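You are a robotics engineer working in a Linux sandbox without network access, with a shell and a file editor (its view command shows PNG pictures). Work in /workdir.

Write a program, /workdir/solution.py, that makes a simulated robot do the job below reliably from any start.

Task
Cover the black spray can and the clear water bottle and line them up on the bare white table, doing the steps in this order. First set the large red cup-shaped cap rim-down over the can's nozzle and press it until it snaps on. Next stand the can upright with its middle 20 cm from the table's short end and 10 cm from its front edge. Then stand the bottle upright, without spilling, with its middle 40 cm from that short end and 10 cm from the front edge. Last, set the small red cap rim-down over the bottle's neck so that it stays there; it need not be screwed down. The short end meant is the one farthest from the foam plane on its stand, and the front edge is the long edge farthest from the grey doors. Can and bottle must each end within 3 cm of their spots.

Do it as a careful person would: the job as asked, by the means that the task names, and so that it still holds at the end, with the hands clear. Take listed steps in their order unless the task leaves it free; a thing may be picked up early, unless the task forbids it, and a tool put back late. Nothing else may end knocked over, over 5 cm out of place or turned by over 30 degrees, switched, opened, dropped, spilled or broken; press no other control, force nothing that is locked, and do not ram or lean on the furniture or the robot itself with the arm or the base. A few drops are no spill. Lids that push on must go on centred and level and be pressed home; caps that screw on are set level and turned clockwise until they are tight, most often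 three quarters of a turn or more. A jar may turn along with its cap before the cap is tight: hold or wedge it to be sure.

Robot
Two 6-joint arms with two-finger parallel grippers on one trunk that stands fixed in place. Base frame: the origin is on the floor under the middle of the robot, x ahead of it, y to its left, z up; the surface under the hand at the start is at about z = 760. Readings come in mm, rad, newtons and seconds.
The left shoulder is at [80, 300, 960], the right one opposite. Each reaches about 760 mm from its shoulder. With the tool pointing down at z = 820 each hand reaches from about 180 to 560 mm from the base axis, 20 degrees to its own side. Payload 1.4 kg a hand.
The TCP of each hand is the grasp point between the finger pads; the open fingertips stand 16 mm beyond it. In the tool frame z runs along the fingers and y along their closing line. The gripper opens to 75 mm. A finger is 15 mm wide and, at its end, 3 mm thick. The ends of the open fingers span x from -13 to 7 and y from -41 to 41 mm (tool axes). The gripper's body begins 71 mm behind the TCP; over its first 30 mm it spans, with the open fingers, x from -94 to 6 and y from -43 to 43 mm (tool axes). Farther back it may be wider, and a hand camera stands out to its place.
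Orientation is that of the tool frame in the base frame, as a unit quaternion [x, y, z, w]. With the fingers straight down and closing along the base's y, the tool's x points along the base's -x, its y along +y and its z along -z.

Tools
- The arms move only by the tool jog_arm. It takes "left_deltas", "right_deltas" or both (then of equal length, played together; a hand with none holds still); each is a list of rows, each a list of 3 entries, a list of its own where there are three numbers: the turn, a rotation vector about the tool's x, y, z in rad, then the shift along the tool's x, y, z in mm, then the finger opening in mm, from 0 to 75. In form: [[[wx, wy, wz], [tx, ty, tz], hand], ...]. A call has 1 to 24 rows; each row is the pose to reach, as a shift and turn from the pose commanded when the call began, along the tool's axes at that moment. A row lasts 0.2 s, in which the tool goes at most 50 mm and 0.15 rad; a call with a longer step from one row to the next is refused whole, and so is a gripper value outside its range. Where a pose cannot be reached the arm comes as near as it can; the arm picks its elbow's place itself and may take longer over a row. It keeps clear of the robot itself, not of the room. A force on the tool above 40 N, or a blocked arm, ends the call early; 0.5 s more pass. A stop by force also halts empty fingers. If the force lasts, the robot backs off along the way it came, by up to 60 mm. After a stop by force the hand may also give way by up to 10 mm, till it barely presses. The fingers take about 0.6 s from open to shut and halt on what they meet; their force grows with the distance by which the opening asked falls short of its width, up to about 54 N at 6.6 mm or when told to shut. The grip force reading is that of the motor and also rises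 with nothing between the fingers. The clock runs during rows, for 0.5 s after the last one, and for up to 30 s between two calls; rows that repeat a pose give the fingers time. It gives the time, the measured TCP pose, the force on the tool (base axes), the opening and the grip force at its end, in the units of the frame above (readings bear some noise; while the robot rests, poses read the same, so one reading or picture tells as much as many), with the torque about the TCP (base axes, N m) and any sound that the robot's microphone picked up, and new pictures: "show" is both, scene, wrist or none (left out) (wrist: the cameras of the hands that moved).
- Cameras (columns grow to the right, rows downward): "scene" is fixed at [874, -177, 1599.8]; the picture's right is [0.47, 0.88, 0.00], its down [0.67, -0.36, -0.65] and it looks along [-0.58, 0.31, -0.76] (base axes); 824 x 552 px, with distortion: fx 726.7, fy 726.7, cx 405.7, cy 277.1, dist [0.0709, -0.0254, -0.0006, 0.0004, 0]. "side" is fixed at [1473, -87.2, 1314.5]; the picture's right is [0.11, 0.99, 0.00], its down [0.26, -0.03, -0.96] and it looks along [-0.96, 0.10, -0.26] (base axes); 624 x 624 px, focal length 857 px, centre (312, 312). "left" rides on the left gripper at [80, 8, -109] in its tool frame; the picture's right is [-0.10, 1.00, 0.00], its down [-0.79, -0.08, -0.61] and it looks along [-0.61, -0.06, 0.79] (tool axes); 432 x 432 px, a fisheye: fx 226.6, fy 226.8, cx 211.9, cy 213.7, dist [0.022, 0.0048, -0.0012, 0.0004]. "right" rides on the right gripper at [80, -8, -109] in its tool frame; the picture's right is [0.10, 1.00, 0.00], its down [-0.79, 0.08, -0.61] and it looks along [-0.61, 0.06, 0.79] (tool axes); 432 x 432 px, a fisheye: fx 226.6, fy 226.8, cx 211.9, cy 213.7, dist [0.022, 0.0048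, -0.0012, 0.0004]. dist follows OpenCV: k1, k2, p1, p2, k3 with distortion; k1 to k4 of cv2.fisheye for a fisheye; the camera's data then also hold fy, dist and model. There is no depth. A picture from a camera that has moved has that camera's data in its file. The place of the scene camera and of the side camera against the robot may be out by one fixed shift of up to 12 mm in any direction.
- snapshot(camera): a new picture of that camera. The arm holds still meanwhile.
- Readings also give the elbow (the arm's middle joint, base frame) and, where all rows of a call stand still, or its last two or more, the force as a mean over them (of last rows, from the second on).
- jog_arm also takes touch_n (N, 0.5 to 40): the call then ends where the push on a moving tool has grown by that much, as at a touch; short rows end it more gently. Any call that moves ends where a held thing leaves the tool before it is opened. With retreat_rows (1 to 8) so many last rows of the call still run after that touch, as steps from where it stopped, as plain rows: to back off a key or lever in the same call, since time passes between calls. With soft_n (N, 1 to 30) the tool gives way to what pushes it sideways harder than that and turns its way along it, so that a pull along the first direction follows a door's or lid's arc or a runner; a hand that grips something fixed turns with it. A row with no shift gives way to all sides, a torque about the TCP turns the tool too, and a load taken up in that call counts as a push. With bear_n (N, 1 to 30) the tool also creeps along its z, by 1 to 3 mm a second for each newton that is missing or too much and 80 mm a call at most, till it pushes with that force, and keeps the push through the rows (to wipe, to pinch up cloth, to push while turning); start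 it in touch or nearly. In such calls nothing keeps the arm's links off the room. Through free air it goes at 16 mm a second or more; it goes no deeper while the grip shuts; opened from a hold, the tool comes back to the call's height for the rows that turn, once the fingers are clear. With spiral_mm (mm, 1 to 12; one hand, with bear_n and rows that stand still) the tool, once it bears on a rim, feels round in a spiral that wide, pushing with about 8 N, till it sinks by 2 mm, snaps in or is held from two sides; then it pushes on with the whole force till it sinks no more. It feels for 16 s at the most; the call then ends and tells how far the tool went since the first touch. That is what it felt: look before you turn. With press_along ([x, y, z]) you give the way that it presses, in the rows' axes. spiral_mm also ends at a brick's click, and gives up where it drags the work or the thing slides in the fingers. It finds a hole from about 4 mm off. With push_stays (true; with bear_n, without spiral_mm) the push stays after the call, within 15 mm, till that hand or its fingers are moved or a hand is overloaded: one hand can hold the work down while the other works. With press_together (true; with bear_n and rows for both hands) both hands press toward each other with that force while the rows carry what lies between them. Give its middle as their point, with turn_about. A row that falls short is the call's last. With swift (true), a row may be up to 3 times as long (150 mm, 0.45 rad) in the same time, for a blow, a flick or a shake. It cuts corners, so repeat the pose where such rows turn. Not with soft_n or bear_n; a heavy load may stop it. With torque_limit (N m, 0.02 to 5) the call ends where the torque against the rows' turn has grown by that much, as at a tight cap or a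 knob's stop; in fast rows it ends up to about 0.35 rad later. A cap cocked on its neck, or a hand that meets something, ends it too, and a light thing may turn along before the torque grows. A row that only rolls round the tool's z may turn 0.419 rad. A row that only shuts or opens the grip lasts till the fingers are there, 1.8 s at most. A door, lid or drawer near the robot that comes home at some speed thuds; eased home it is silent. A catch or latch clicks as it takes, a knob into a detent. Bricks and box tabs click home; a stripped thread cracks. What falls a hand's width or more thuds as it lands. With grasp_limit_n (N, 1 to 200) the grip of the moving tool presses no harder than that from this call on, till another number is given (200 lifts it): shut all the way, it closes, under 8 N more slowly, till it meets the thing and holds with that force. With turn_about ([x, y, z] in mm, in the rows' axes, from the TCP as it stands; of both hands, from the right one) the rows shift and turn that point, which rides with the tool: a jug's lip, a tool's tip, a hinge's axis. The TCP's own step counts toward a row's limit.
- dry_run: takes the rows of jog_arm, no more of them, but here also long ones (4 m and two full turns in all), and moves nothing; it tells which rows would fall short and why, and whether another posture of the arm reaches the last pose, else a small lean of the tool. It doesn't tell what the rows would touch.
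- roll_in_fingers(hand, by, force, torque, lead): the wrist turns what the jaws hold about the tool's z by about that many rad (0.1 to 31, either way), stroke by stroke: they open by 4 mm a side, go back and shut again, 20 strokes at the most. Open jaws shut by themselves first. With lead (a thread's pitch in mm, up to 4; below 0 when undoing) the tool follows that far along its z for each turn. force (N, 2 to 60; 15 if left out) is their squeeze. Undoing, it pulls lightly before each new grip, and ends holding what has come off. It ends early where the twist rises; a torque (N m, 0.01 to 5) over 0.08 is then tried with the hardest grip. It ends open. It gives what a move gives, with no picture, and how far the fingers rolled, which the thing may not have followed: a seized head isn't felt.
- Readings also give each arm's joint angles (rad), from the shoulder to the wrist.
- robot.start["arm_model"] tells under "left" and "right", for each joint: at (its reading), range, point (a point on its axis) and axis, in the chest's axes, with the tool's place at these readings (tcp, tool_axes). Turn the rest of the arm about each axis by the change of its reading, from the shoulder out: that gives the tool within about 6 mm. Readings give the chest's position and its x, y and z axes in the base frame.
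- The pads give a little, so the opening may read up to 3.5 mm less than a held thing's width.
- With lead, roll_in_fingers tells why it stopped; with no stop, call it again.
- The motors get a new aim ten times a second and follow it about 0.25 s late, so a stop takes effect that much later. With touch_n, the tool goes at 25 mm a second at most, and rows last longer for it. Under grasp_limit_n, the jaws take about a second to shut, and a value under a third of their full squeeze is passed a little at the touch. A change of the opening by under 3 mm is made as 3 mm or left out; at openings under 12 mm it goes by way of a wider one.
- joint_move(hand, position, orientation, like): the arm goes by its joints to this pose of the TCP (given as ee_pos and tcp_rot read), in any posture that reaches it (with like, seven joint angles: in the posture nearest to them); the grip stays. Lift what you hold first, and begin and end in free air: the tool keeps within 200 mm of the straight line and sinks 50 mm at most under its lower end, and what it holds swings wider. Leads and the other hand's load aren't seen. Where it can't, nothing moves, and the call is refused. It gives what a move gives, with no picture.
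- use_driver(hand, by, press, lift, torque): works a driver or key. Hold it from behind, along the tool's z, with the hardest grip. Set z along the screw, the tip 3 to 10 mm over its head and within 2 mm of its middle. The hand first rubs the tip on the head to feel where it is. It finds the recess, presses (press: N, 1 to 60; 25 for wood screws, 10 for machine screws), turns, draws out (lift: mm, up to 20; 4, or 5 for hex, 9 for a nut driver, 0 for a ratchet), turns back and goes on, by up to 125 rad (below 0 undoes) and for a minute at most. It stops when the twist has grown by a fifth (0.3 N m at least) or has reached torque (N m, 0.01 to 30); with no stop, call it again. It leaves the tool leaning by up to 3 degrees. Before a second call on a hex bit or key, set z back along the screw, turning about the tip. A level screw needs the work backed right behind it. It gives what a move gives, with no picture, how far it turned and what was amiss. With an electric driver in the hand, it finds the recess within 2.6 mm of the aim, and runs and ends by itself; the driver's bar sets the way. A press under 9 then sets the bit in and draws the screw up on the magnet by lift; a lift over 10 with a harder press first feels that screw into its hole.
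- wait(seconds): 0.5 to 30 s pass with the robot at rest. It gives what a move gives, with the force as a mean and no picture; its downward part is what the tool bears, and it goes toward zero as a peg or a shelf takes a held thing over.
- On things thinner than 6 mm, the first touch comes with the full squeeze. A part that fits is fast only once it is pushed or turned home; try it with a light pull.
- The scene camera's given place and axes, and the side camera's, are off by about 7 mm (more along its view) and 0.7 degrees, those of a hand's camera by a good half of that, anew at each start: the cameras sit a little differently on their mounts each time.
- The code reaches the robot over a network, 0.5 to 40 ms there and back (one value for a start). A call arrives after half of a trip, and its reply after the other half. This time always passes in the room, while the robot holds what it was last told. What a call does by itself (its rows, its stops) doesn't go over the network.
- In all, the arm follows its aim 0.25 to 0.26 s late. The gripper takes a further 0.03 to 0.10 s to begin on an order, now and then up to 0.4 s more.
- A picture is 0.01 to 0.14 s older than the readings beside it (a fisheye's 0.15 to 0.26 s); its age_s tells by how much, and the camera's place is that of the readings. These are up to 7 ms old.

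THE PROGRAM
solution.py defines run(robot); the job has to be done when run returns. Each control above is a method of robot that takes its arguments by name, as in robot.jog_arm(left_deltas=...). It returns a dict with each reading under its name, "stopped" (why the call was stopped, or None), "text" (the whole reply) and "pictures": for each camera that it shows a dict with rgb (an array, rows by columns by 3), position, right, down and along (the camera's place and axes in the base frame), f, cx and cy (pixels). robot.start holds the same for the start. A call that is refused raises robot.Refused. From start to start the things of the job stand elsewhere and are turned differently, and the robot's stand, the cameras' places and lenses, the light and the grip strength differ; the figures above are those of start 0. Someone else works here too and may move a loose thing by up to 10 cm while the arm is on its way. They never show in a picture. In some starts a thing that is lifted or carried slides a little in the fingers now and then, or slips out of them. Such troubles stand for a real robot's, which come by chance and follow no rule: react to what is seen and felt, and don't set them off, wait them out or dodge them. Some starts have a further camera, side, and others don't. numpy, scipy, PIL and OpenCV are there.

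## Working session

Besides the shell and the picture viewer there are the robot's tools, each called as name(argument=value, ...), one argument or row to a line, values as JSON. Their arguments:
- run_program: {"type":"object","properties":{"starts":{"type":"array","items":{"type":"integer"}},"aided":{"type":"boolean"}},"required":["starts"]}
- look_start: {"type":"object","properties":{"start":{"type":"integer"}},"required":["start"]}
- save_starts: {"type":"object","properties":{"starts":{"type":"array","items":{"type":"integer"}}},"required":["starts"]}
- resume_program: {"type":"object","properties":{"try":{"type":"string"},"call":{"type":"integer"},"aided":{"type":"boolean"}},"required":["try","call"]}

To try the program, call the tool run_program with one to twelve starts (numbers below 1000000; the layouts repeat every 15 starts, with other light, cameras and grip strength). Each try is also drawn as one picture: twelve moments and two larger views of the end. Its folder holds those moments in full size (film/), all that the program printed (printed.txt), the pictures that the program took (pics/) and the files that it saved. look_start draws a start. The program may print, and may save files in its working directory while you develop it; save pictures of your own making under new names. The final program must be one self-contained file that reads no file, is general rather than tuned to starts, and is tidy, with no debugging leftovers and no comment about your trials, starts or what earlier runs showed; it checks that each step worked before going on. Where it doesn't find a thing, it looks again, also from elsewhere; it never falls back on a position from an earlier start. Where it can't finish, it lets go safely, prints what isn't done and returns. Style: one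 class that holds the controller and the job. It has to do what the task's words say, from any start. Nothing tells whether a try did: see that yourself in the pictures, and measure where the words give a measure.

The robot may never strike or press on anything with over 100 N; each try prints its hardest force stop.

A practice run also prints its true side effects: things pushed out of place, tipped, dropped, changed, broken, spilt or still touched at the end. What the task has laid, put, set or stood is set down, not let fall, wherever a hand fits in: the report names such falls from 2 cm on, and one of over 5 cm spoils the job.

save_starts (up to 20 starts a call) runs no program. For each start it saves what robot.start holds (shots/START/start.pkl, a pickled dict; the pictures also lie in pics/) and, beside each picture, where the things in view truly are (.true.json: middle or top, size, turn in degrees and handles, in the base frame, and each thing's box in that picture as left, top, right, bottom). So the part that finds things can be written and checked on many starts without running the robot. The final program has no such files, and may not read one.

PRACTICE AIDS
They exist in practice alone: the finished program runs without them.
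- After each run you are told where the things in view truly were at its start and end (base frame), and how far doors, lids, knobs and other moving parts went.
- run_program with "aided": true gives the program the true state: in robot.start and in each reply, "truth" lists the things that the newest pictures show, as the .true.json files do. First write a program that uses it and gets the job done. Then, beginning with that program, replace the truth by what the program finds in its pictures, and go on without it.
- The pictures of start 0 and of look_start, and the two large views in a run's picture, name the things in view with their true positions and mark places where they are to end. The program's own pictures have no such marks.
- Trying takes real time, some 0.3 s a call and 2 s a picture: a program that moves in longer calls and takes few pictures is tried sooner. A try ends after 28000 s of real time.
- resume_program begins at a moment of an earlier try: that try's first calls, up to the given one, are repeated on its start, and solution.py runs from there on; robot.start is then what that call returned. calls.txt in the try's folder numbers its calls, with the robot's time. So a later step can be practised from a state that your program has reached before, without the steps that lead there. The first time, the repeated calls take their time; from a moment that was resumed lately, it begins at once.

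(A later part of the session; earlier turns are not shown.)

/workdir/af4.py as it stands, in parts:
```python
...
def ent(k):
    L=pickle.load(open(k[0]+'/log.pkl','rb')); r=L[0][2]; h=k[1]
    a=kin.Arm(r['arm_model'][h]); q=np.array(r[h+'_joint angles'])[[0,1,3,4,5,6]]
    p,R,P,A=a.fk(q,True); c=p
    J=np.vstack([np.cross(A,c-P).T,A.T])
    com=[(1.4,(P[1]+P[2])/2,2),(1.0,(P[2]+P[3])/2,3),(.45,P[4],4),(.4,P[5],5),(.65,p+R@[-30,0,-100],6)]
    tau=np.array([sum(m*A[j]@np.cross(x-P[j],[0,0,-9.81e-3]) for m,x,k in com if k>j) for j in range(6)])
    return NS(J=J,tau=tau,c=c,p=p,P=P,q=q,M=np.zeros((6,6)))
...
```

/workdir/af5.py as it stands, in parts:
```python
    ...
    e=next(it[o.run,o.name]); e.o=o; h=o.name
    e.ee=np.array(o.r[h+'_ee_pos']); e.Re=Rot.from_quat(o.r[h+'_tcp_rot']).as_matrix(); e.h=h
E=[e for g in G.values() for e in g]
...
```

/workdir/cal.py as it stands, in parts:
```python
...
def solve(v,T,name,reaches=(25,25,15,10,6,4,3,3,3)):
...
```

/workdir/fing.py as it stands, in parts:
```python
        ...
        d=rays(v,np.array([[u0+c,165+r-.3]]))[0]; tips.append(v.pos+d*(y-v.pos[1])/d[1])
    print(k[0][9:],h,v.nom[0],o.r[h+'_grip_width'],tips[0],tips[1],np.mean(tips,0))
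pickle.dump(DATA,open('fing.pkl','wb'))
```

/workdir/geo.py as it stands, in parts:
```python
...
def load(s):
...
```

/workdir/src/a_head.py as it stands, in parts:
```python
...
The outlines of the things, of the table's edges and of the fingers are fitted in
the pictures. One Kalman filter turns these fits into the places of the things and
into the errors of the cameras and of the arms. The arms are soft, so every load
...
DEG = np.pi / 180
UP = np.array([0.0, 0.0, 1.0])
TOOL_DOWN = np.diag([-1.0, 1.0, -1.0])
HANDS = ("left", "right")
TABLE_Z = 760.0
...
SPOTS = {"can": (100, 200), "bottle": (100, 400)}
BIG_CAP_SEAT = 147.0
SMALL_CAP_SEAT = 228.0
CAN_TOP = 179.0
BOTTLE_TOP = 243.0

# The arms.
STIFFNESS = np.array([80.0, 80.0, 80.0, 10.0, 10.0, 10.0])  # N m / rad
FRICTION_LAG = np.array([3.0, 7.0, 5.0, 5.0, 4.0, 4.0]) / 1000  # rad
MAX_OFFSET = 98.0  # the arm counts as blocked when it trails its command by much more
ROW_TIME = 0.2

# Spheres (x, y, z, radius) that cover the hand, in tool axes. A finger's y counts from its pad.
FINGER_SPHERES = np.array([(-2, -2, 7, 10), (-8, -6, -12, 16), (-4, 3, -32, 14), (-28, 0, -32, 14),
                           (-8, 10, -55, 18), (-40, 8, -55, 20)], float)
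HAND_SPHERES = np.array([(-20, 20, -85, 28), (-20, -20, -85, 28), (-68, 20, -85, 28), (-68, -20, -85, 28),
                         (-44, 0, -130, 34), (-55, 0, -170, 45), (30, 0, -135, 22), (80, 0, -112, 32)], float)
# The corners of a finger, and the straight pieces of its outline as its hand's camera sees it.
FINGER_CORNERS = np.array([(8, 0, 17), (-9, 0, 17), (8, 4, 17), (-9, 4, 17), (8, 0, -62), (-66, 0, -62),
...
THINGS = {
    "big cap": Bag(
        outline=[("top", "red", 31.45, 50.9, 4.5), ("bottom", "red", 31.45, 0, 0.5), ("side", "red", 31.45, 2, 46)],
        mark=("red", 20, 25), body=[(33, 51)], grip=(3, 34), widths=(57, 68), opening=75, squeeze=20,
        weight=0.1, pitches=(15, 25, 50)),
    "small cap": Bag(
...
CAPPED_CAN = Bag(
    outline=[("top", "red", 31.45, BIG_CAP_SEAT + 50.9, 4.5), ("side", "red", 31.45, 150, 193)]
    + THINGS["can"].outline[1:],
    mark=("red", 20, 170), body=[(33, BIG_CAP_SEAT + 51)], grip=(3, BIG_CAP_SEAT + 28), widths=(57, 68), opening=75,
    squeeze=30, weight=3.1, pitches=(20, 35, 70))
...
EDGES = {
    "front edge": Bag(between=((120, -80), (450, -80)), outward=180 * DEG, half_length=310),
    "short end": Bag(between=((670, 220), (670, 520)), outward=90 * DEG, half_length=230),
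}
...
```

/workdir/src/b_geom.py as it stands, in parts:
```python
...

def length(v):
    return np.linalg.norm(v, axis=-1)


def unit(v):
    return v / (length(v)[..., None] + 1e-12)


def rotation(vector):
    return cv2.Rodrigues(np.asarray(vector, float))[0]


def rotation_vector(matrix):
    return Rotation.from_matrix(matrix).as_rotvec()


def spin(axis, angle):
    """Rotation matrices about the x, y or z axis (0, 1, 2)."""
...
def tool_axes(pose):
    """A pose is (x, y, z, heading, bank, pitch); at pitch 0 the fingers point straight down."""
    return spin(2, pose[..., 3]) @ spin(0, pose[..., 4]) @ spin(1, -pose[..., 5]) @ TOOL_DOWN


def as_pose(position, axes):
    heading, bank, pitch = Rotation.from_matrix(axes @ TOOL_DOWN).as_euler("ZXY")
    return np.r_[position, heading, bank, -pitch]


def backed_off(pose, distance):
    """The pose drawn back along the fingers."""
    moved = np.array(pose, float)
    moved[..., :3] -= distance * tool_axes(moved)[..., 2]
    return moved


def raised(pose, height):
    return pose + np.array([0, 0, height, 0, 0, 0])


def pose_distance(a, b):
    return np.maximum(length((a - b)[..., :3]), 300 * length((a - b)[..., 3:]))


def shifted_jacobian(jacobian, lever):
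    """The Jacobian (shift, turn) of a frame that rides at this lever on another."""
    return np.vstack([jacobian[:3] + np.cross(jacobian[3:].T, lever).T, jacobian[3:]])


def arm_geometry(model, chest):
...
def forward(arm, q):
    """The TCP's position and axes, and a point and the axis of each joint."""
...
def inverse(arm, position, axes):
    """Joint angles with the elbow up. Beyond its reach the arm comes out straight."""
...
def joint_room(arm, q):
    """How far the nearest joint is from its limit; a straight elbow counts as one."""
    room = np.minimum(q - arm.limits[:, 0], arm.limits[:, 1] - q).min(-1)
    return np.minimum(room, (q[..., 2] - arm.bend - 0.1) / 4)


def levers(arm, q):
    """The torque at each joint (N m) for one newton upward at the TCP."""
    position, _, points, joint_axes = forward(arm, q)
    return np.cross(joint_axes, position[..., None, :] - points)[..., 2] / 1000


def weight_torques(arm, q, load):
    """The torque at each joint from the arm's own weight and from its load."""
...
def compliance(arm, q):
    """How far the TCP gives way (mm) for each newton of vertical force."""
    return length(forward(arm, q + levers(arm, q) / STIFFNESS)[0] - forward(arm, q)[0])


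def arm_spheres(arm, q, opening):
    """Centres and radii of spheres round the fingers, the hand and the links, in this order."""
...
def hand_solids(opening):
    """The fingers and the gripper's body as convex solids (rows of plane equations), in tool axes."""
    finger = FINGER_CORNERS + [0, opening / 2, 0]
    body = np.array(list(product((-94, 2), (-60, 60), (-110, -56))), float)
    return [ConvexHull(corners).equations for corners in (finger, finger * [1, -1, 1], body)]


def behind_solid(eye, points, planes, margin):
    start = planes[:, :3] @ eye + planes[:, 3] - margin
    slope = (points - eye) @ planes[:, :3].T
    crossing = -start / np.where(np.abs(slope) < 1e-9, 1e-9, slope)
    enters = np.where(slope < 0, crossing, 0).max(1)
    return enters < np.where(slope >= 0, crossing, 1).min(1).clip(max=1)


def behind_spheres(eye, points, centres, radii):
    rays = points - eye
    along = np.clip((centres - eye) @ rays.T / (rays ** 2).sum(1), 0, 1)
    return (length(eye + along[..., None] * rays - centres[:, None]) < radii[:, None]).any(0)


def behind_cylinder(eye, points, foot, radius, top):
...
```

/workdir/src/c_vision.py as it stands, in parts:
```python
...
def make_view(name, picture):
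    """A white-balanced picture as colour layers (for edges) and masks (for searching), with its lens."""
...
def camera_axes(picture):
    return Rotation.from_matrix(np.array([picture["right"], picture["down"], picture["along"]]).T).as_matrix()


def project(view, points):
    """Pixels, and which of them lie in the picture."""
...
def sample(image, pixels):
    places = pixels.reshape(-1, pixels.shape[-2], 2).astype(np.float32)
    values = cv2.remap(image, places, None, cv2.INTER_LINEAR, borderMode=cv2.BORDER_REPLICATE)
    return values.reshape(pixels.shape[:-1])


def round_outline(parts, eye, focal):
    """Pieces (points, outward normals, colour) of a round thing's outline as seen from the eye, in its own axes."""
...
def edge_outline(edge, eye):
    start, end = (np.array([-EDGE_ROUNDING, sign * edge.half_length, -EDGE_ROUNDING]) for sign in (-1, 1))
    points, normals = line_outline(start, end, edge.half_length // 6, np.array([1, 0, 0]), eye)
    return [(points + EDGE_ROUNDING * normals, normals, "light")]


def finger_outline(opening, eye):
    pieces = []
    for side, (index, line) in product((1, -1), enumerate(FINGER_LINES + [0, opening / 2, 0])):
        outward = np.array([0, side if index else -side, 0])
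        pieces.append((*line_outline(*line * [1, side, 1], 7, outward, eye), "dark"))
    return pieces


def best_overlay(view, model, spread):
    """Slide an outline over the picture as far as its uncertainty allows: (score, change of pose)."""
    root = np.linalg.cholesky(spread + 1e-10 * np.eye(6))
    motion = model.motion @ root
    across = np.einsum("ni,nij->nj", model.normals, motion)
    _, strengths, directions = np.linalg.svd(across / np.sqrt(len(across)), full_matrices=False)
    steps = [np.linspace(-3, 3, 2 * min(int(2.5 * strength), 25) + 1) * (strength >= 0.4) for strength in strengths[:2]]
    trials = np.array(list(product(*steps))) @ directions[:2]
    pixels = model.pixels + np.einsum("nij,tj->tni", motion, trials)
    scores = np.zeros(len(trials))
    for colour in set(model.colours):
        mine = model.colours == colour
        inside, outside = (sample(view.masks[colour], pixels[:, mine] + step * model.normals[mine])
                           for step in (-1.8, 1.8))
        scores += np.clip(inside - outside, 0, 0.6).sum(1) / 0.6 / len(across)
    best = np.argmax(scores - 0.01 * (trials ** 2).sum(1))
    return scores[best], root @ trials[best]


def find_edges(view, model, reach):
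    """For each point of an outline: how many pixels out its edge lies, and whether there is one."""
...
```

```bash
cd /workdir && cat > src/d_estimate.py <<'EOF'


class Job:
    """The controller, with what it knows of the scene, and the steps of the job.

    A step that goes wrong raises RuntimeError; the hands are then cleared, and the job goes on
    from what the cameras show.
    """

    def __init__(self, robot):
        self.robot = robot
        self.things = dict(THINGS)
        self.located = set()  # the things and edges that have a place
        self.seen = set()  # those that the latest pictures showed
        self.views = []
        self.state, self.covariance = np.zeros(0), np.zeros((0, 0))
        self.frames, self.arms = {}, {}
        for name in [*THINGS, *EDGES]:
            self.add_frame(name, None, np.zeros(3), np.eye(3), np.zeros(6))
        for hand in HANDS:
            self.add_arm(hand, robot.start)
        self.cameras = [name for name in ("scene", "side", *HANDS) if name in robot.start["pictures"]]
        for name in self.cameras:
            self.add_camera(name, robot.start["pictures"][name])
        for hand, arm in self.arms.items():
            # In the starting posture the fingertips lie close to where they are read.
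            position, _, jacobian = self.frame(hand + " base")
            _, _, at_tool = self.frame(hand)
            at_tool[:, self.frames[hand].slots] = 0
            sagged = forward(arm, arm.q + self.joint_errors(arm, arm.q, 0))[0]
            self.correct(at_tool[:3] / 2, (position - sagged) / 2)

    # ------------------------------------------------------------------ the filter and its frames

    def add_states(self, mean, sigma):
        slots = np.arange(len(sigma)) + len(self.state)
        self.state = np.r_[self.state, mean]
        self.covariance = np.pad(self.covariance, (0, len(sigma)))
        self.covariance[slots, slots] = np.square(sigma)
        return slots

    def add_frame(self, name, parent, position, axes, sigma):
        """A frame's six states are its shift and turn from this place, along its own axes."""
        self.frames[name] = Bag(parent=parent, position=position, axes=axes, slots=self.add_states(np.zeros(6), sigma))

    def add_arm(self, hand, start):
        arm = self.arms[hand] = arm_geometry(start["arm_model"][hand], np.array(start["chest position"]))
        self.read_arm(hand, start)
        arm.home, arm.aim, arm.trim, arm.load = arm.read[0], arm.q, np.zeros(6), 0.0
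        arm.command, arm.pose, arm.opening, arm.held = arm.read, as_pose(*arm.read), arm.width, None
        arm.offsets = self.add_states(np.zeros(6), np.array([0.3, 0.45, 0.6, 2.3, 1.5, 2.8]) * DEG)
        arm.flex = self.add_states(np.array([0.04, 0.045, 0.03, 0.28, 0.28, 0.28]) * DEG,
                                   np.array([0.01, 0.015, 0.03, 0.15, 0.15, 0.15]) * DEG)
        self.add_frame(hand + " base", None, arm.home, spin(1, -0.85 * DEG), pose_sigma(20, 0.25))
        self.add_frame(hand, hand + " base", np.array([1.2, 0, -5.0]), np.eye(3), HAND_WANDER)

    def add_camera(self, name, picture):
        position, axes = np.array(picture["position"], float), camera_axes(picture)
        if name in HANDS:
            tcp, tool = self.arms[name].read
            self.add_frame(name + " camera", name, (position - tcp) @ tool, tool.T @ axes, pose_sigma((2, 2.3, 5.5), 0.35))
        else:
            self.add_frame(name + " camera", None, position, axes, pose_sigma((7, 7, 10), 0.6))

    def read_arm(self, hand, reply):
        arm = self.arms[hand]
        arm.read = np.array(reply[hand + "_ee_pos"], float), Rotation.from_quat(reply[hand + "_tcp_rot"]).as_matrix()
        arm.q, arm.width = inverse(arm, *arm.read), reply[hand + "_grip_width"]

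    def joint_errors(self, arm, q, load):
        return self.state[arm.offsets] + self.state[arm.flex] * weight_torques(arm, q, load)

    def placement(self, name):
        """A frame's position and axes in its parent."""
        frame = self.frames[name]
        change = self.state[frame.slots]
        return frame.position + frame.axes @ change[:3], frame.axes @ rotation(change[3:])

    def frame(self, name):
        """A frame's true position and axes, and how these shift and turn with the states."""
        if name is None:
            return np.zeros(3), np.eye(3), np.zeros((6, len(self.state)))
        frame = self.frames[name]
        position, axes, jacobian = self.frame(frame.parent)
        if name in HANDS:
            arm = self.arms[name]
            tcp, tool, points, joint_axes = forward(arm, arm.q + self.joint_errors(arm, arm.q, arm.load))
            per_joint = np.vstack([axes @ np.cross(joint_axes, tcp - points).T, axes @ joint_axes.T])
            lever = axes @ (tcp - arm.home)
            position, axes, jacobian = position + lever, axes @ tool, shifted_jacobian(jacobian, lever)
            jacobian[:, arm.offsets] += per_joint
            jacobian[:, arm.flex] += per_joint * weight_torques(arm, arm.q, arm.load)
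        shift, turn = self.placement(name)
        jacobian = shifted_jacobian(jacobian, axes @ shift)
        jacobian[:, frame.slots] += np.kron(np.eye(2), axes @ frame.axes)
        return position + axes @ shift, axes @ turn, jacobian

    def foot(self, name):
        return self.frame(name)[0]

    def set_place(self, name, parent, position, axes, sigma):
        """Forget where a thing was. The place is in the base frame; the thing then rides on the parent."""
        origin, parent_axes, _ = self.frame(parent)
        frame = self.frames[name]
        frame.parent, frame.position, frame.axes = parent, (position - origin) @ parent_axes, parent_axes.T @ axes
        self.state[frame.slots] = 0
        self.covariance[frame.slots] = self.covariance[:, frame.slots] = 0
        self.loosen(name, sigma)
        self.located.add(name)

    def loosen(self, name, sigma):
        slots = self.frames[name].slots
        self.covariance[slots, slots] += np.square(sigma)

    def correct(self, jacobian, innovation):
        """The Kalman update for measurements of unit variance."""
        spread = jacobian @ self.covariance
        gain = np.linalg.solve(spread @ jacobian.T + np.eye(len(innovation)), spread).T
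        self.state = self.state + gain @ innovation
        self.covariance = self.covariance - (gain @ spread + spread.T @ gain.T) / 2

    def let_wander(self, hand, travelled):
        """The part of a hand's error that the model misses changes as the hand moves."""
        slots, kept = self.frames[hand].slots, np.exp(-travelled / 150)
        self.state[slots] *= kept
        self.covariance[slots] *= kept
        self.covariance[:, slots] *= kept
        self.loosen(hand, HAND_WANDER * np.sqrt(1 - kept ** 2))

    # ------------------------------------------------------------------------------------- seeing

    def aim_view(self, view):
        """Give a view its camera's present place and all that can hide something from it."""
        view.position, view.axes, view.jacobian = self.frame(view.name + " camera")
        view.hands = {}
        for hand, arm in self.arms.items():
            position, axes, _ = self.frame(hand)
            centres, radii = arm_spheres(arm, inverse(arm, position, axes), arm.width)
            first = FINGER_COUNT + (len(HAND_SPHERES) if hand == view.name else 4)
            view.hands[hand] = position, axes, hand_solids(arm.width), centres[first:], radii[first:]
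        view.feet = {name: self.foot(name) for name in self.things if name in self.located}

    def in_sight(self, view, name, points):
        hidden = np.zeros(len(points), bool)
        for hand, (position, axes, solids, centres, radii) in view.hands.items():
            if hand != name:
                hidden |= behind_spheres(view.position, points, centres, radii)
                for planes in solids:
                    hidden |= behind_solid((view.position - position) @ axes, (points - position) @ axes, planes, 1.0)
        for other, foot in view.feet.items():
            if other != name and length(foot - view.feet.get(name, foot + 100)[:3] * [1, 1, 0] - foot[2] * UP) > 25:
                for radius, top in self.things[other].body:
                    hidden |= behind_cylinder(view.position, points, foot, radius, top)
        return ~hidden

    def outline(self, view, name, position, axes):
        """The visible part of an outline in pixels, and how it moves as the thing shifts and turns."""
        eye = (view.position - position) @ axes
        if name in HANDS:
            pieces = finger_outline(self.arms[name].width, eye)
        elif name in EDGES:
            pieces = edge_outline(EDGES[name], eye)
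        else:
            pieces = round_outline(self.things[name].outline, eye, view.focal[0])
        arms, normals = (np.vstack([piece[i] for piece in pieces]) @ axes.T for i in (0, 1))
        numbers = np.repeat(np.arange(len(pieces)), [len(piece[0]) for piece in pieces])
        pixels, visible = project(view, position + arms)
        visible[visible] = self.in_sight(view, name, position + arms[visible])
        if visible.sum() < 8:
            return None
        arms, normals, numbers, pixels = arms[visible], normals[visible], numbers[visible], pixels[visible]
        per_mm = np.moveaxis(project(view, position + arms + 0.1 * np.eye(3)[:, None])[0] - pixels, 0, 2) / 0.1
        along = np.einsum("nij,nj->ni", per_mm, np.cross(normals, position + arms - view.position))
        across, outward = unit(along[:, ::-1] * [1, -1]), np.einsum("nij,nj->ni", per_mm, normals)
        scale = (across * outward).sum(1)
        return Bag(pixels=pixels, normals=across * np.sign(scale)[:, None], scale=np.abs(scale), numbers=numbers,
                   motion=np.concatenate([per_mm, np.cross(arms[:, None], per_mm)], 2), share=visible.mean(),
                   colours=np.array([piece[2] for piece in pieces])[numbers])

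    def slack(self, name):
        """How far something may have gone unnoticed, along its own axes."""
        if name in HANDS:
            return pose_sigma(0.5, 0.1)
        if name in EDGES:
            return np.array([4, 0.1, 0.5, 1e-4, 1e-4, 0.5 * DEG])
        if self.frames[name].parent is None and self.foot(name)[2] < TABLE_Z + 10:
            return pose_sigma((4, 4, 0.3), 0.05)
        return pose_sigma(3, 3)

    def fit(self, view, name, position, axes, spread):
        """Fit an outline to a picture, from this pose and as far as its spread against the camera allows."""
        model = self.outline(view, name, position, axes)
        if model is None:
            return None
        score, change = best_overlay(view, model, spread)
        result = Bag(share=model.share, quality=0.0, hits=0)
        prior = np.linalg.inv(spread + 1e-10 * np.eye(6))
        for reach in (5, 3, 2, 2):
            result.position, result.axes = position + change[:3], rotation(change[3:]) @ axes
            model = self.outline(view, name, result.position, result.axes)
            if model is None or score < 0.2:
                return result
            offsets, found = find_edges(view, model, reach)
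            slopes, step = np.einsum("ni,nij->nj", model.normals, model.motion), np.zeros(6)
            for width in (1, 0.5, 0.3, 0.25, 0.25):
                weights = 3 * found / (1 + ((offsets - slopes @ step) / (width * reach)) ** 2) ** 2
                step = np.linalg.solve((slopes.T * weights) @ slopes + prior, (slopes.T * weights) @ offsets - prior @ change)
            change = change + step
        good = found & (np.abs(offsets - slopes @ step) < (1.5 if name in EDGES else 0.9))
        by_colour = [good[model.colours == c].mean() for c in set(model.colours) if (model.colours == c).sum() >= 6]
        result.quality, result.hits = min([good.mean()] + [share + 0.35 for share in by_colour]), good.sum()
        if result.hits >= 8:
            # Each piece of an outline has an error of its own, on top of that of each point.
            together = 0.12 + (2.0 if name in EDGES else 0.1) * model.scale[good]
            noise = ((model.numbers[good, None] == model.numbers[good]) * np.outer(together, together)
                     + 0.08 ** 2 * model.normals[good] @ model.normals[good].T
                     + (1.5 if name in EDGES else 0.35) ** 2 * np.eye(result.hits))
            basis, result.slopes = np.linalg.qr(np.linalg.solve(np.linalg.cholesky(noise), slopes[good]))
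            result.offsets = basis.T @ np.linalg.solve(np.linalg.cholesky(noise), offsets[good])
        return result

    def absorb(self, view, name, fit):
        """Update the filter with a fit. What disagrees with it has moved, so its place is loosened."""
        state = self.state
        for last in (False, False, True):
            position, axes, jacobian = self.frame(name)
            eye, eye_axes, eye_jacobian = self.frame(view.name + " camera")
            back = view.axes @ eye_axes.T
            gap = np.r_[fit.position - view.position - back @ (position - eye), rotation_vector(fit.axes @ axes.T @ back.T)]
            slopes = fit.slopes @ np.kron(np.eye(2), back) @ (jacobian - shifted_jacobian(eye_jacobian, position - eye))
            innovation = fit.offsets + fit.slopes @ gap + slopes @ (self.state - state)
            weighted = np.linalg.solve(slopes @ self.covariance @ slopes.T + np.eye(6), innovation)
            if last:
                self.state = state
                self.correct(slopes, innovation)
            elif innovation @ weighted > 25 and name not in HANDS:
                self.loosen(name, self.slack(name))
            else:
                self.state = state + self.covariance @ slopes.T @ weighted

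    def track(self, view, name):
        """Look for something where it should be: True if it is there, False if not, None if out of sight."""
        self.aim_view(view)
        position, axes, jacobian = self.frame(name)
        relative = jacobian - shifted_jacobian(view.jacobian, position - view.position)
        slack = np.kron(np.eye(2), axes) * self.slack(name)
        fit = self.fit(view, name, position, axes, relative @ self.covariance @ relative.T + slack @ slack.T)
        if fit is not None and fit.quality >= 0.6 and fit.hits >= 10:
            self.absorb(view, name, fit)
            return True
        return False if fit is not None and fit.share > 0.45 else None

    def likely_places(self, view, name):
        """Places at which something may be, going by the colours of one picture."""
        if name in EDGES:
            return [np.r_[xy, TABLE_Z] for xy in np.linspace(*EDGES[name].between, 9)]
        colour, radius, height = self.things[name].mark
        feet = np.array(list(product(range(120, 900, 7), range(-480, 480, 7), [TABLE_Z])))
        pixels, visible = project(view, feet + radius * unit((view.position - feet) * [1, 1, 0]) + height * UP)
        feet = feet[visible & (sample(view.masks[colour], pixels[None])[0] > 0.55)]
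        _, cell, counts = np.unique(feet // 45, axis=0, return_inverse=True, return_counts=True)
        return [feet[cell.ravel() == i].mean(0) for i in np.argsort(-counts)[:40]]

    def find(self, name, views):
        """Search the whole table, and take the place on which the pictures agree best."""
        axes = spin(2, EDGES[name].outward) if name in EDGES else np.eye(3)
        sigma = np.array([15, 0.1, 0.5, 1e-4, 1e-4, 1.2 * DEG]) if name in EDGES else pose_sigma((15, 15, 0.3), 0.05)
        own = np.kron(np.eye(2), axes) * sigma

        def spread(view, position):
            camera = shifted_jacobian(view.jacobian, position - view.position)
            return camera @ self.covariance @ camera.T + own @ own.T

        def support(view, position):
            fit = self.fit(view, name, position, axes, spread(view, position))
            return 0 if fit is None else fit.share * np.sqrt(fit.hits + 10) * (fit.quality - 0.45)

        places = []
        for view in views:
            self.aim_view(view)
            view.feet.pop(name, None)
            models = [(self.outline(view, name, place, axes), place) for place in self.likely_places(view, name)]
            ranked = sorted(((best_overlay(view, model, spread(view, place))[0] * model.share ** 0.3, tuple(place))
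                             for model, place in models if model is not None), reverse=True)
            for _, place in ranked[:4]:
                fit = self.fit(view, name, np.array(place), axes, spread(view, np.array(place)))
                if fit.quality >= 0.65 and fit.hits >= 12 and (name in EDGES or self.is_vacant(name, fit.position, -8)):
                    places.append(np.r_[fit.position[:2], TABLE_Z])
        places = [place for i, place in enumerate(places) if all(length(place - other) > 10 for other in places[:i])]
        scores = [sum(support(view, place) for view in views) for place in places]
        if not places or max(scores) < 0.5:
            return False
        self.set_place(name, None, places[np.argmax(scores)], axes, sigma)
        return any([self.track(view, name) for view in views])

    def is_vacant(self, name, foot, margin):
        return all(length((foot - place)[:2]) > self.things[name].body[0][0] + self.things[other].body[0][0] + margin
                   for other, place in self.layout().items() if other != name and place[2] < TABLE_Z + 30)

    def layout(self):
        return {name: self.foot(name) for name in self.things if name in self.located and self.frames[name].parent is None}

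    def study(self, pictures, survey=False):
        """Follow all things in new pictures, and search for those that are not where they were."""
        views = self.views = [make_view(name, picture) for name, picture in pictures.items()]
        for view in views:
            if survey and view.name in HANDS:
                self.track(view, view.name)
        names = [*self.things, *EDGES] if survey else list(self.things)
        missing = [name for name in names if name not in self.located]
        self.seen = set()
        for name in [name for name in names if name in self.located]:
            self.loosen(name, self.slack(name) / 40)
            results = [self.track(view, name) for view in views]
            if True not in results and False in results and self.frames[name].parent is not None:
                self.loosen(name, pose_sigma(6, 6))
                results = [self.track(view, name) for view in views]
            if True in results:
                self.seen.add(name)
            elif False in results and self.frames[name].parent is None:
                missing.append(name)
        self.seen.update(name for name in missing if self.find(name, views))

    def look(self, *cameras, survey=False):
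        pictures = {}
        for camera in cameras or self.cameras:
            pictures.update(self.robot.snapshot(camera=camera)["pictures"])
        self.study(pictures, survey)
EOF
python - <<'EOF'
p='/workdir/src/a_head.py'; s=open(p).read()
s=s.replace("# The corners of a finger","FINGER_COUNT = 2 * len(FINGER_SPHERES)\n# The corners of a finger")
s=s.replace("ROW_TIME = 0.2\n","ROW_TIME = 0.2\nHAND_WANDER = np.array([0.8, 0.8, 0.8, 0.002, 0.002, 0.003])  # what the model of the arm's errors misses\n")
open(p,'w').write(s)
p='/workdir/src/b_geom.py'; s=open(p).read()
s=s.replace("def shifted_jacobian",'''def pose_sigma(mm, degrees):
    return np.r_[np.broadcast_to(mm, 3), np.full(3, degrees * DEG)]


def shifted_jacobian''')
open(p,'w').write(s)
EOF
cat > t_start.py <<'EOF'
import sys,time,pickle,json,glob
exec(''.join(open(f'/workdir/src/{n}.py').read() for n in('a_head','b_geom','c_vision','d_estimate')))
from geo import load
np.set_printoptions(precision=1,suppress=True,linewidth=190)
for s in map(int,sys.argv[1:]) if sys.argv[1:] else range(20):
    d,th=load(s); t=time.time(); j=Job(Bag(start=d)); j.study(d['pictures'],True)
    T={'big cap':th.get('big'),'small cap':th.get('small'),'can':th.get('spray can'),'bottle':th.get('water bottle')}
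    o=[f"{n[:3]} "+(str(j.foot(n)[:2]-T[n]['centre'][:2]) if T[n] else '?') if n in j.located else n+' NONE' for n in T]
    c=np.array(th['work table']['top'][:2])+[-565,913] if 'work table' in th else np.array(th['tablet']['centre'][:2])+[-376,928]
    o+=[f"{n[:2]} {j.foot(n)[i]-c[i]:.1f}" if n in j.located else n+' NONE' for i,n in enumerate(EDGES)]
    print(s,*o,f'{time.time()-t:.1f}s',len(d['pictures']))
EOF
python t_start.py
```

```text
0 big [-1.3 -0.9] sma [-1.2 -0.5] can [-2.  -0.5] bot [-2.  -0.3] fr -0.8 sh -0.8 4.0s 4
1 big [ 1.4 -1.3] sma [ 0.4 -1.4] can [ 0.8 -1.4] bot [ 0.9 -1.8] fr 1.0 sh -0.8 4.1s 4
2 big [-1.9 -0.6] sma [-0.8 -1. ] can [-1.7  0.1] bot [-1.1 -0.6] fr 0.4 sh -1.5 4.6s 4
3 big [0.3 0.4] sma [-1.7  0.2] can [-0.1 -0.1] bot [-1.1 -0.5] fr -2.2 sh -1.0 3.9s 4
4 big [1.3 0.3] sma [ 1.5 -0.1] can [1.  0.3] bot [1.5 0.2] fr 0.3 sh -0.1 4.7s 4
5 big [-3. -1.] sma [-2.4 -1. ] can [-2.8 -0.7] bot [-2.5 -0.9] fr -2.2 sh -0.8 4.5s 4
6 big [-0.4 -0.3] sma [-0.9 -0.1] can [-0.3  0.1] bot [-0.9 -0.2] fr -0.0 sh -0.2 4.6s 4
7 big [0.4 0.4] sma [0.4 0.3] can [0.7 0.4] bot [0.5 0.5] fr 1.1 sh -2.0 4.1s 4
8 big [-3.1 -0.1] sma [-1.6 -0.4] can [-2.9  1.3] bot [-2.1  1.2] fr -1.4 sh 1.1 4.2s 4
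9 big [-2.6  1.5] sma [-1.   1.6] can [-1.9  1.7] bot [-1.2  2.3] fr -1.9 sh -0.2 4.3s 4
10 big [ 0.8 -0.5] sma [-0.3  0.1] can [ 0.3 -0.2] bot [0.3 0. ] fr -0.0 sh -1.9 4.2s 4
11 big [-0.8 -0.3] sma [-1.  -0.7] can [-1.3 -0.2] bot [-1.   0.2] fr -1.1 sh -0.8 3.7s 4
12 big [-0.6 -0.9] sma [-1.3 -0.6] can [-0.7 -0.7] bot [-1.5 -0.7] fr -1.0 sh -1.7 4.5s 4
13 big [-0.9 -1.7] sma [-0.7 -0.6] can [-1.2 -1.4] bot [-1.4 -1.8] fr -0.6 sh -1.6 4.4s 4
14 big [-0.6 -0.1] sma [-1.  -2.2] can [-0.6 -1.2] bot [-0.7 -1.9] fr 0.4 sh -1.8 4.1s 4
15 big [-0.4 -0.6] sma [-0.3 -1.1] can [-0.6 -0.7] bot [-0.3 -0.6] fr -0.3 sh -0.4 4.0s 4
16 big [ 0.9 -0.9] sma [ 1.  -0.7] can [ 0.6 -0.9] bot [ 0.3 -0.7] fr 0.9 sh 0.3 3.6s 4
17 big [-0.8 -0.3] sma [-1.7 -0.2] can [-1.  -0.1] bot [-1.7  0. ] fr 0.0 sh -1.3 4.6s 4
18 big [-0.5  0.3] sma [-1.   0.3] can [-0.4  0. ] bot [-1.3  1. ] fr -1.8 sh -0.5 4.1s 4
19 big [ 2.5 -0.1] sma [ 3.6 -1.6] can [ 2.9 -0.6] bot [ 3.7 -0.8] fr 1.2 sh 0.5 3.8s 4
```

```bash
cd /workdir && cat > src/e_motion.py <<'EOF'

    # ------------------------------------------------------------------------------------- moving

    def joints_for(self, hand, poses, load):
        """The joint readings at which the hand truly has these poses."""
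        arm = self.arms[hand]
        base, base_axes, _ = self.frame(hand + " base")
        shift, turn = self.placement(hand)
        axes = tool_axes(poses) @ turn.T
        q = inverse(arm, (poses[..., :3] - axes @ shift - base) @ base_axes + arm.home, base_axes.T @ axes)
        return q - self.joint_errors(arm, q, load)

    def bearable(self, arm, q, load):
        """The load, cut down to what can be fed forward in this posture."""
        most = MAX_OFFSET / compliance(arm, q)
        return np.clip(load, -most, np.where(most > 0, most * 0.92, 0))

    def take_readings(self, reply):
        for hand, arm in self.arms.items():
            before = as_pose(*arm.read)
            self.read_arm(hand, reply)
            self.let_wander(hand, pose_distance(as_pose(*arm.read), before))

    def take_charge(self, hand):
        """Command the pose that the hand has, so that the commanded pose is known."""
        arm = self.arms[hand]
        arm.command, arm.aim, arm.trim, arm.load = arm.read, arm.q, np.zeros(6), 0.0
        arm.pose = as_pose(*self.frame(hand)[:2])
        self.take_readings(self.robot.joint_move(hand=hand, position=arm.read[0].tolist(),
                                                 orientation=Rotation.from_matrix(arm.read[1]).as_quat().tolist()))

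    def send(self, hand, commands, **options):
        """Play these joint commands, one a row, and let the arm come to rest. Returns what was heard."""
        arm, heard = self.arms[hand], ""
        positions, axes, _, _ = forward(arm, np.vstack([commands, commands[-1], commands[-1]]))
        for first in range(0, len(positions), 24):
            origin, origin_axes = arm.command
            part = list(zip(positions[first:first + 24], axes[first:first + 24]))
            rows = [[rotation_vector(origin_axes.T @ turn).tolist(), ((place - origin) @ origin_axes).tolist(), arm.opening]
                    for place, turn in part]
            reply = self.robot.jog_arm(**{hand + "_deltas": rows}, **options)
            arm.command, heard = part[-1], heard + str(reply.get("heard") or "")
            self.take_readings(reply)
            if reply["stopped"]:
                self.take_charge(hand)
                raise RuntimeError(f"the {hand} arm was stopped: {reply['stopped']}")
        return heard

    def glide(self, hand, pose, load=None, speed=180):
        """Go straight to a pose, easing in and out, while the load changes to this one."""
        arm = self.arms[hand]
        load = arm.load if load is None else load
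        start = self.joints_for(hand, arm.pose, arm.load)
        span = max(pose_distance(pose, arm.pose) + 400 * np.abs(arm.aim - start).max(),
                   abs(load - arm.load) * compliance(arm, start))
        share = np.linspace(0, 1, int(1.5 * span / speed / ROW_TIME) + 2)[1:]
        share = share ** 2 * (3 - 2 * share)
        loads = arm.load + share * (load - arm.load)
        aims = self.joints_for(hand, arm.pose + share[:, None] * (pose - arm.pose), loads)
        aims += (1 - share[:, None]) * (arm.aim - start)
        if joint_room(arm, aims).min() < min(0, joint_room(arm, arm.aim)):
            raise RuntimeError(f"the {hand} arm cannot reach")
        trims = []
        for step in np.diff(aims, axis=0, prepend=[arm.aim]):
            # Friction holds each joint back, so its command leads it in the way that it goes.
            arm.trim = arm.trim + (np.sign(step) * FRICTION_LAG - arm.trim) * (1 - np.exp(-np.abs(step) / 0.03))
            trims.append(arm.trim)
        loads = self.bearable(arm, aims, loads)
        arm.pose, arm.aim, arm.load = pose, aims[-1], float(loads[-1])
        return self.send(hand, aims + trims + loads[:, None] * levers(arm, aims) / STIFFNESS)

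    def set_fingers(self, hand, opening, **options):
        arm = self.arms[hand]
        arm.opening = opening
        self.send(hand, (arm.aim + arm.trim + arm.load * levers(arm, arm.aim) / STIFFNESS)[None], **options)

    def felt_load(self, hand):
        """The downward force on the hand, going by how far the joints trail their commands."""
        arm = self.arms[hand]
        torques, per_newton = STIFFNESS * (arm.aim - arm.q), levers(arm, arm.q)
        weights = per_newton / (STIFFNESS * FRICTION_LAG) ** 2
        return arm.load + (weights @ torques) / (weights @ per_newton)

    def settle(self, hand, pose, tolerance, speed=120, weigh=False):
        """Go to a pose and correct until the hand is there. Returns how far off it stays."""
        arm = self.arms[hand]
        self.glide(hand, pose, speed=speed)
        for _ in range(7):
            miss = length(self.foot(hand) - pose[:3])
            if miss < tolerance:
                break
            load = self.felt_load(hand) if weigh else arm.load
            left_over = arm.aim - arm.q - (load - arm.load) * levers(arm, arm.q) / STIFFNESS
            arm.trim = np.clip(arm.trim + 0.7 * left_over, -4 * FRICTION_LAG, 4 * FRICTION_LAG)
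            self.glide(hand, pose, load, speed)
        return length(self.foot(hand) - pose[:3])

    # ----------------------------------------------------------------------------------- planning

    def corner(self):
        """The table's corner, and the ways from it along the short end and along the front edge."""
        (front, front_axes, _), (end, end_axes, _) = (self.frame(name) for name in EDGES)
        inward = -np.array([front_axes[:2, 0], end_axes[:2, 0]])
        return np.linalg.solve(inward, [inward[0] @ front[:2], inward[1] @ end[:2]]), np.linalg.inv(inward).T

    def on_table(self, from_front, from_end):
        corner, ways = self.corner()
        return np.r_[corner + from_front * ways[0] + from_end * ways[1], TABLE_Z]

    def gaps(self, hand, poses, opening, layout, held=None, touching=()):
        """The room (mm) round the arm at each pose. Fingers and a held thing may meet what is `touching`."""
        arm, axes = self.arms[hand], tool_axes(poses)
        centres, radii = arm_spheres(arm, inverse(arm, poses[..., :3], axes), opening)
        x, y, z = np.moveaxis(centres, -1, 0)
        in_hand = slice(0, FINGER_COUNT + len(HAND_SPHERES))
        end = self.foot("short end")[1] if "short end" in self.located else arm.base[1] * (1 if hand == "left" else -1) + 50
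        gaps = [(z - radii - TABLE_Z)[..., FINGER_COUNT:] * 2, end + WORK_AREA[0] - y - radii,
                np.maximum(y - end - WORK_AREA[1], z - TABLE_Z - 160) - radii,
                (np.maximum(x - arm.base[0] - 60, z - arm.base[2] + 30) - radii)[..., in_hand],
                length(centres[..., in_hand.stop - 1, None, :] - centres[..., -4:, :]) - 80]
        for name, foot in layout.items():
            for radius, top in self.things[name].body:
                aside, above = np.hypot(x - foot[0], y - foot[1]) - radius, z - foot[2] - top
                gap = np.hypot(aside.clip(0), above.clip(0)) + np.maximum(aside, above).clip(max=0) - radii
                gaps.append(gap[..., FINGER_COUNT if name in touching else 0:])
                if held and name not in touching:
                    depth, height = self.things[held].grip
                    low = poses[..., :3] + depth * axes[..., 2] - height * UP
                    aside = length((low - foot)[..., :2]) - radius - self.things[held].body[0][0]
                    gaps.append(np.maximum(aside, low[..., 2] - foot[2] - top)[..., None])
        other = self.arms[other_hand(hand)]
        others, other_radii = arm_spheres(other, inverse(other, other.pose[:3], tool_axes(other.pose)), other.width)
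        gaps.append((length(centres[..., None, :] - others[::2]) - other_radii[::2] - 15).min(-1) - radii)
        return np.concatenate(gaps, -1).min(-1)

    def reaches(self, hand, poses, load, room=0.05):
        arm = self.arms[hand]
        q = self.joints_for(hand, poses, load)
        loaded = q + self.bearable(arm, q, load)[..., None] * levers(arm, q) / STIFFNESS
        return np.minimum(joint_room(arm, q), joint_room(arm, loaded) + room / 2) > room

    def bearing(self, hand, position):
        offset = position - self.arms[hand].base
        return np.arctan2(offset[..., 1], offset[..., 0])

    def route(self, hand, start, goal, opening, layout, held=None, level=False):
        """Poses that lead to the goal with room to spare, or None. A level route keeps its height."""
        vias = []
        if level:
            moves = list(product(range(-160, 161, 80), range(-160, 161, 80), [0]))
        else:
            moves = list(product((0, -80, -160), [0], (60, 130, 200, 270, 330)))
        for share, move in product((0, 0.5, 1), moves):
            via = start + share * (goal - start)
            via[:3] += move
            via[3] += self.bearing(hand, via[:3]) - np.dot([1 - share, share], self.bearing(hand, np.array([start, goal])[:, :3]))
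            vias.append(via)
        nodes = np.array([start, goal, *[via for via in vias if via[2] < TABLE_Z + 400]])
        load = self.things[held].weight if held else 0.0
        room = self.gaps(hand, nodes, opening, layout, held)
        usable = (room > 12) & self.reaches(hand, nodes, load) | (np.arange(len(nodes)) < 2)
        nodes, least = nodes[usable], np.minimum(room[usable] - 2, 10)
        cost = 1.3 * pose_distance(nodes[:, None], nodes) + 60
        checked = set()
        while True:
            total, previous = dijkstra(cost, indices=0, return_predecessors=True)
            if total[1] > 1e5:
                return None
            path = [1]
            while path[0] != 0:
                path.insert(0, previous[path[0]])
            legs = [leg for leg in zip(path, path[1:]) if leg not in checked]
            if not legs:
                return nodes[path[1:]]
            for i, j in legs:
                span = pose_distance(nodes[i], nodes[j])
                line = np.linspace(nodes[i], nodes[j], int(span / 14) + 3)
                room = self.gaps(hand, line, opening, layout, held)
                passable = room.min() > min(least[i], least[j]) and self.reaches(hand, line[1:], load, 0.015).all()
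                cost[i, j] = cost[j, i] = span * np.mean(1.3 + (45 / room.clip(6)) ** 2) + 60 if passable else 1e6
                checked |= {(i, j), (j, i)}

    def travel(self, hand, goal, opening=None):
        arm = self.arms[hand]
        arm.opening = arm.opening if opening is None else opening
        route = self.route(hand, arm.pose, goal, arm.width if arm.held else max(arm.width, arm.opening), self.layout(), arm.held)
        if route is None:
            raise RuntimeError(f"no free way for the {hand} hand")
        for pose in route:
            self.glide(hand, pose, speed=130 if arm.held else 190)
            self.check_grip(hand)

    def rest_pose(self, hand, pitch=35, inward=12):
        turn = -inward * DEG if hand == "left" else inward * DEG
        place = self.arms[hand].base[:2] + 250 * np.array([np.cos(turn), np.sin(turn)])
        return np.r_[place, TABLE_Z + 330, turn, 0, pitch * DEG]

    def park(self, hand):
        if pose_distance(self.arms[hand].pose, self.rest_pose(hand)) > 1:
            self.travel(hand, self.rest_pose(hand))

    def rate_holds(self, hand, name, foot, layout, load, rise, support=None):
        """Poses, by pitch and heading, that hold a thing standing at this place, and what each one costs."""
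        thing = self.things[name]
        lowest, best, highest = thing.pitches
        pitch, swing = np.meshgrid(np.arange(lowest, highest + 1, 5), np.arange(-60, 61, 15), indexing="ij")
        poses = np.zeros(pitch.shape + (6,))
        poses[..., :3], poses[..., 3], poses[..., 5] = foot + thing.grip[1] * UP, self.bearing(hand, foot) + swing * DEG, pitch * DEG
        poses = backed_off(poses, thing.grip[0])
        way_in = np.array([backed_off(poses, distance) for distance in (0, APPROACH / 2, APPROACH)])
        way_up = np.array([poses, raised(poses, rise)])
        others = {other: place for other, place in layout.items() if other != name}
        room = np.minimum(self.gaps(hand, way_in, thing.opening, {**others, name: foot}, None, (name, support)).min(0),
                          self.gaps(hand, way_up, thing.widths[1], others, name, (support,)).min(0) + 4)
        arm = self.arms[hand]
        q = self.joints_for(hand, poses, load)
        strain = abs(load) * compliance(arm, q) / MAX_OFFSET
        usable = ((room > 8) & (strain < (1 if load < 0 else 1.3)) & self.reaches(hand, way_in, 0.0).all(0)
                  & self.reaches(hand, poses, load) & self.reaches(hand, way_up[1], thing.weight))
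        cost = ((20 / room.clip(5)) ** 2 + (swing / 40) ** 2 + ((pitch - best) / 25) ** 2 + 2 * strain ** 2
                + (0.1 / joint_room(arm, q).clip(0.02)) ** 2)
        return poses, np.where(usable, cost, np.inf)

    def plan(self, name, layout, goal, load, rise, support=None):
        """The hand and the poses with which to take a thing and to put it at the goal, or None."""
        thing, options = self.things[name], []
        for hand in HANDS:
            picks, pick_costs = self.rate_holds(hand, name, layout[name], layout, thing.weight, LIFT)
            puts, put_costs = self.rate_holds(hand, name, goal, layout, load, rise, support)
            for row, (i, j) in enumerate(zip(pick_costs.argmin(1), put_costs.argmin(1))):
                options.append(Bag(name=name, hand=hand, pick=picks[row, i], put=puts[row, j], start=layout[name], goal=goal,
                                   cost=pick_costs[row, i] + put_costs[row, j]))
        others = {other: place for other, place in layout.items() if other != name}
        for option in sorted(options, key=lambda option: option.cost)[:5]:
            if np.isfinite(option.cost) and (support or self.route(option.hand, raised(option.pick, LIFT), raised(option.put, LIFT),
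                                                                   thing.widths[1], others, name, name in SPOTS) is not None):
                return option
        return None

    def plan_move(self, name, layout, goal):
        return self.plan(name, layout, goal, self.things[name].weight, LIFT)

    def plan_big_cap(self, layout):
        return self.plan("big cap", layout, layout["can"] + BIG_CAP_SEAT * UP, -PRESS, CAN_TOP - BIG_CAP_SEAT + 25, "can")

    def plan_small_cap(self, layout):
        return self.plan("small cap", layout, layout["bottle"] + SMALL_CAP_SEAT * UP, -2.0, BOTTLE_TOP - SMALL_CAP_SEAT + 25, "bottle")

    def clutter(self, foot):
        """The sharpest step in brightness that the latest pictures show on the table round a place."""
        points = foot + np.array(list(product(range(-48, 49, 4), range(-48, 49, 4), [0])))
        steps = [0.0]
        for view in self.views:
            pixels, visible = project(view, points)
            if visible.all() and self.in_sight(view, None, points).all():
                patch = sample(view.layers["light"], pixels.reshape(25, 25, 2))
                steps.append(np.abs(patch - cv2.GaussianBlur(patch, (0, 0), 2)).max() / view.white)
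        return max(steps)

    def spare_places(self, name):
        """Bare places on the table that are none of the job's spots, the nearest and roomiest first."""
        layout, spots = self.layout(), [self.on_table(*spot) for spot in SPOTS.values()]
        places = [self.on_table(a, b) for a, b in product(range(60, 380, 40), range(80, 740, 40))]

        def cost(place):
            room = min(length((place - foot)[:2]) for other, foot in layout.items() if other != name)
            reach = min(length((place - arm.base)[:2]) for arm in self.arms.values())
            return (0.3 * length((place - self.foot(name))[:2]) - min(room, 170) + abs(reach - 390)
                    + 2000 * max(self.clutter(place) - 0.04, 0))

        return sorted((place for place in places if self.is_vacant(name, place, 30)
                       and min(length(place - spot) for spot in spots) > 85), key=cost)
EOF
cat > src/f_job.py <<'EOF'

    # ----------------------------------------------------------------------------------- handling

    def check_grip(self, hand):
        arm = self.arms[hand]
        if arm.held and not self.things[arm.held].widths[0] <= arm.width <= self.things[arm.held].widths[1]:
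            raise RuntimeError(f"the {arm.held} is not between the fingers")

    def watch(self, name, *cameras):
        """Look with these cameras, and with all of them if these do not show the thing."""
        self.look(*cameras)
        if name not in self.seen:
            self.look()
        if name not in self.seen:
            raise RuntimeError(f"the {name} is not to be seen")

    def pick(self, plan):
        name, hand, thing = plan.name, plan.hand, self.things[plan.name]
        pose = plan.pick.copy()
        self.travel(hand, backed_off(pose, APPROACH), thing.opening)
        for distance in (APPROACH / 2, 0, 0):
            self.watch(name, hand)
            pose[:2] = plan.pick[:2] + (self.foot(name) - plan.start)[:2]
            way = np.linspace(self.arms[hand].pose, backed_off(pose, distance), 4)
            if length(pose - plan.pick) > 15 or self.gaps(hand, way, thing.opening, self.layout(), None, (name,)).min() < 2:
                raise RuntimeError(f"the {name} or its neighbour has moved")
            self.settle(hand, backed_off(self.arms[hand].pose * [0, 0, 0, 0, 0, 0] + pose, distance), 1.5, 70)
        self.set_fingers(hand, 0, grasp_limit_n=thing.squeeze)
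        self.arms[hand].held = name
        self.set_place(name, hand, *self.frame(name)[:2], pose_sigma((2.5, 2.5, 1.5), 1))
        self.check_grip(hand)

    def upright_pose(self, hand, foot, heading):
        """The pose in which the held thing stands upright with its foot here, or as nearly so as can be reached."""
        arm = self.arms[hand]
        place, axes = self.placement(arm.held)
        x, y, z = TOOL_DOWN @ axes[:, 2]
        upright = np.array([np.arcsin(y), np.arctan2(x, z)])
        for share in (1, 0.6, 0.3, 0):
            pose = np.r_[foot, heading, arm.pose[4:] + share * (upright - arm.pose[4:])]
            pose[:3] -= tool_axes(pose) @ place
            if self.reaches(hand, pose, arm.load, 0.02):
                break
        return pose

    def hold_at(self, hand, foot, heading, tolerance, speed=60):
        """Bring the held thing upright to a place."""
        heavy = self.things[self.arms[hand].held].weight > 1
        miss = self.settle(hand, self.upright_pose(hand, foot, heading), tolerance, speed, heavy)
        self.check_grip(hand)
        return miss

    def release(self, hand, height):
        """Let go of a thing that rests at this height, and draw back."""
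        arm = self.arms[hand]
        name, foot = arm.held, self.foot(arm.held)
        self.set_fingers(hand, self.things[name].opening)
        arm.held = None
        self.set_place(name, None, np.r_[foot[:2], height], np.eye(3),
                       pose_sigma((4, 4, 0.3), 0.05) if height == TABLE_Z else pose_sigma(3, 2))
        self.glide(hand, backed_off(arm.pose, APPROACH), speed=80)

    def put_down(self, hand, foot, heading):
        name = self.arms[hand].held
        self.hold_at(hand, foot + 10 * UP, heading, 3)
        self.look(hand)
        self.hold_at(hand, foot + 4 * UP, heading, 2)
        self.glide(hand, self.upright_pose(hand, foot - 1.5 * UP, heading), 0.0, 50)
        if self.foot(name)[2] > TABLE_Z + 2.5:
            self.settle(hand, self.arms[hand].pose, 2.5, 50)
        self.release(hand, TABLE_Z)

    def move_thing(self, plan):
        """Carry a thing upright and low over the table to the plan's goal, and stand it there."""
        name, hand, thing, arm = plan.name, plan.hand, self.things[plan.name], self.arms[plan.hand]
        self.pick(plan)
        foot, heading = np.r_[self.foot(name)[:2], TABLE_Z + LIFT], plan.pick[3]
        self.glide(hand, raised(arm.pose, LIFT), thing.weight, 60)
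        self.hold_at(hand, foot, heading, 4)
        if thing is CAPPED_CAN and self.felt_load(hand) < thing.weight / 3:
            self.uncap_can(hand)
        for _ in range(12):
            self.look(hand, "scene")
            if length((foot - plan.goal)[:2]) < 3:
                break
            start, goal = plan.pick.copy(), raised(plan.put, LIFT)
            start[:3], start[3] = foot + thing.grip[1] * UP, heading
            start = backed_off(start, thing.grip[0])
            route = self.route(hand, start, goal, arm.width, self.layout(), name, name in SPOTS)
            if route is None:
                raise RuntimeError(f"no free way for the {name}")
            via = start + (route[0] - start) / np.ceil(pose_distance(route[0], start) / 150)
            foot, heading = backed_off(via, -thing.grip[0])[:3] - thing.grip[1] * UP, via[3]
            self.hold_at(hand, foot, heading, 6, 90)
        if not self.is_vacant(name, plan.goal, 5):
            raise RuntimeError(f"the place for the {name} is taken")
        self.put_down(hand, plan.goal, heading)
        self.watch(name, hand)

    def make_way(self, planner, names):
        """Move one of these things to a spare place from which the planner finds a way."""
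        layout = self.layout()
        for name in names:
            for place in self.spare_places(name)[:16]:
                move = planner({**layout, name: place}) and self.plan_move(name, layout, place)
                if move:
                    return self.move_thing(move)
        raise RuntimeError("no way to reach the " + names[0])

    # ----------------------------------------------------------------------------------- the steps

    def bring_over(self, plan, support, height):
        """Take a cap and hold it over the thing that it goes on, its rim at this height."""
        hand = plan.hand
        self.pick(plan)
        self.glide(hand, raised(self.arms[hand].pose, LIFT), speed=60)
        self.watch(plan.name, hand, "scene")
        self.follow(plan, support, height + 10)

    def follow(self, plan, support, height):
        hand = plan.hand
        for _ in range(3):
            foot = self.foot(support)
            if length((foot - plan.goal)[:2]) > 15:
                raise RuntimeError(f"the {support} has moved")
            self.travel(hand, self.upright_pose(hand, foot + height * UP, plan.put[3]))
            self.watch(support, hand)
            if length(self.foot(support) - foot) < 8:
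                return

    def cap_can(self):
        plan = self.plan_big_cap(self.layout())
        if plan is None:
            return self.make_way(self.plan_big_cap, ["can", "big cap", "bottle", "small cap"])
        hand, heading, arm = plan.hand, plan.put[3], self.arms[plan.hand]
        self.bring_over(plan, "can", CAN_TOP + 12)
        for height, tolerance in ((CAN_TOP + 5, 2), (BIG_CAP_SEAT + 18, 1.5), (BIG_CAP_SEAT + 6, 1)):
            foot = self.foot("can")
            self.hold_at(hand, foot + height * UP, heading, tolerance)
            self.watch("can", hand)
            if length(self.foot("can") - foot) > 8:
                raise RuntimeError("the can has moved")
        self.hold_at(hand, self.foot("can") + (BIG_CAP_SEAT + 4) * UP, heading, 1)
        pose, heard = self.upright_pose(hand, self.foot("can") + BIG_CAP_SEAT * UP, heading), ""
        for force in (3, 7, 11, 14, 17, 20, 24):
            heard = self.glide(hand, pose, -force, 60)
            if "snap" in heard or length((self.foot(hand) - pose[:3])[:2]) > 7:
                break
        self.glide(hand, pose, 0.0, 80)
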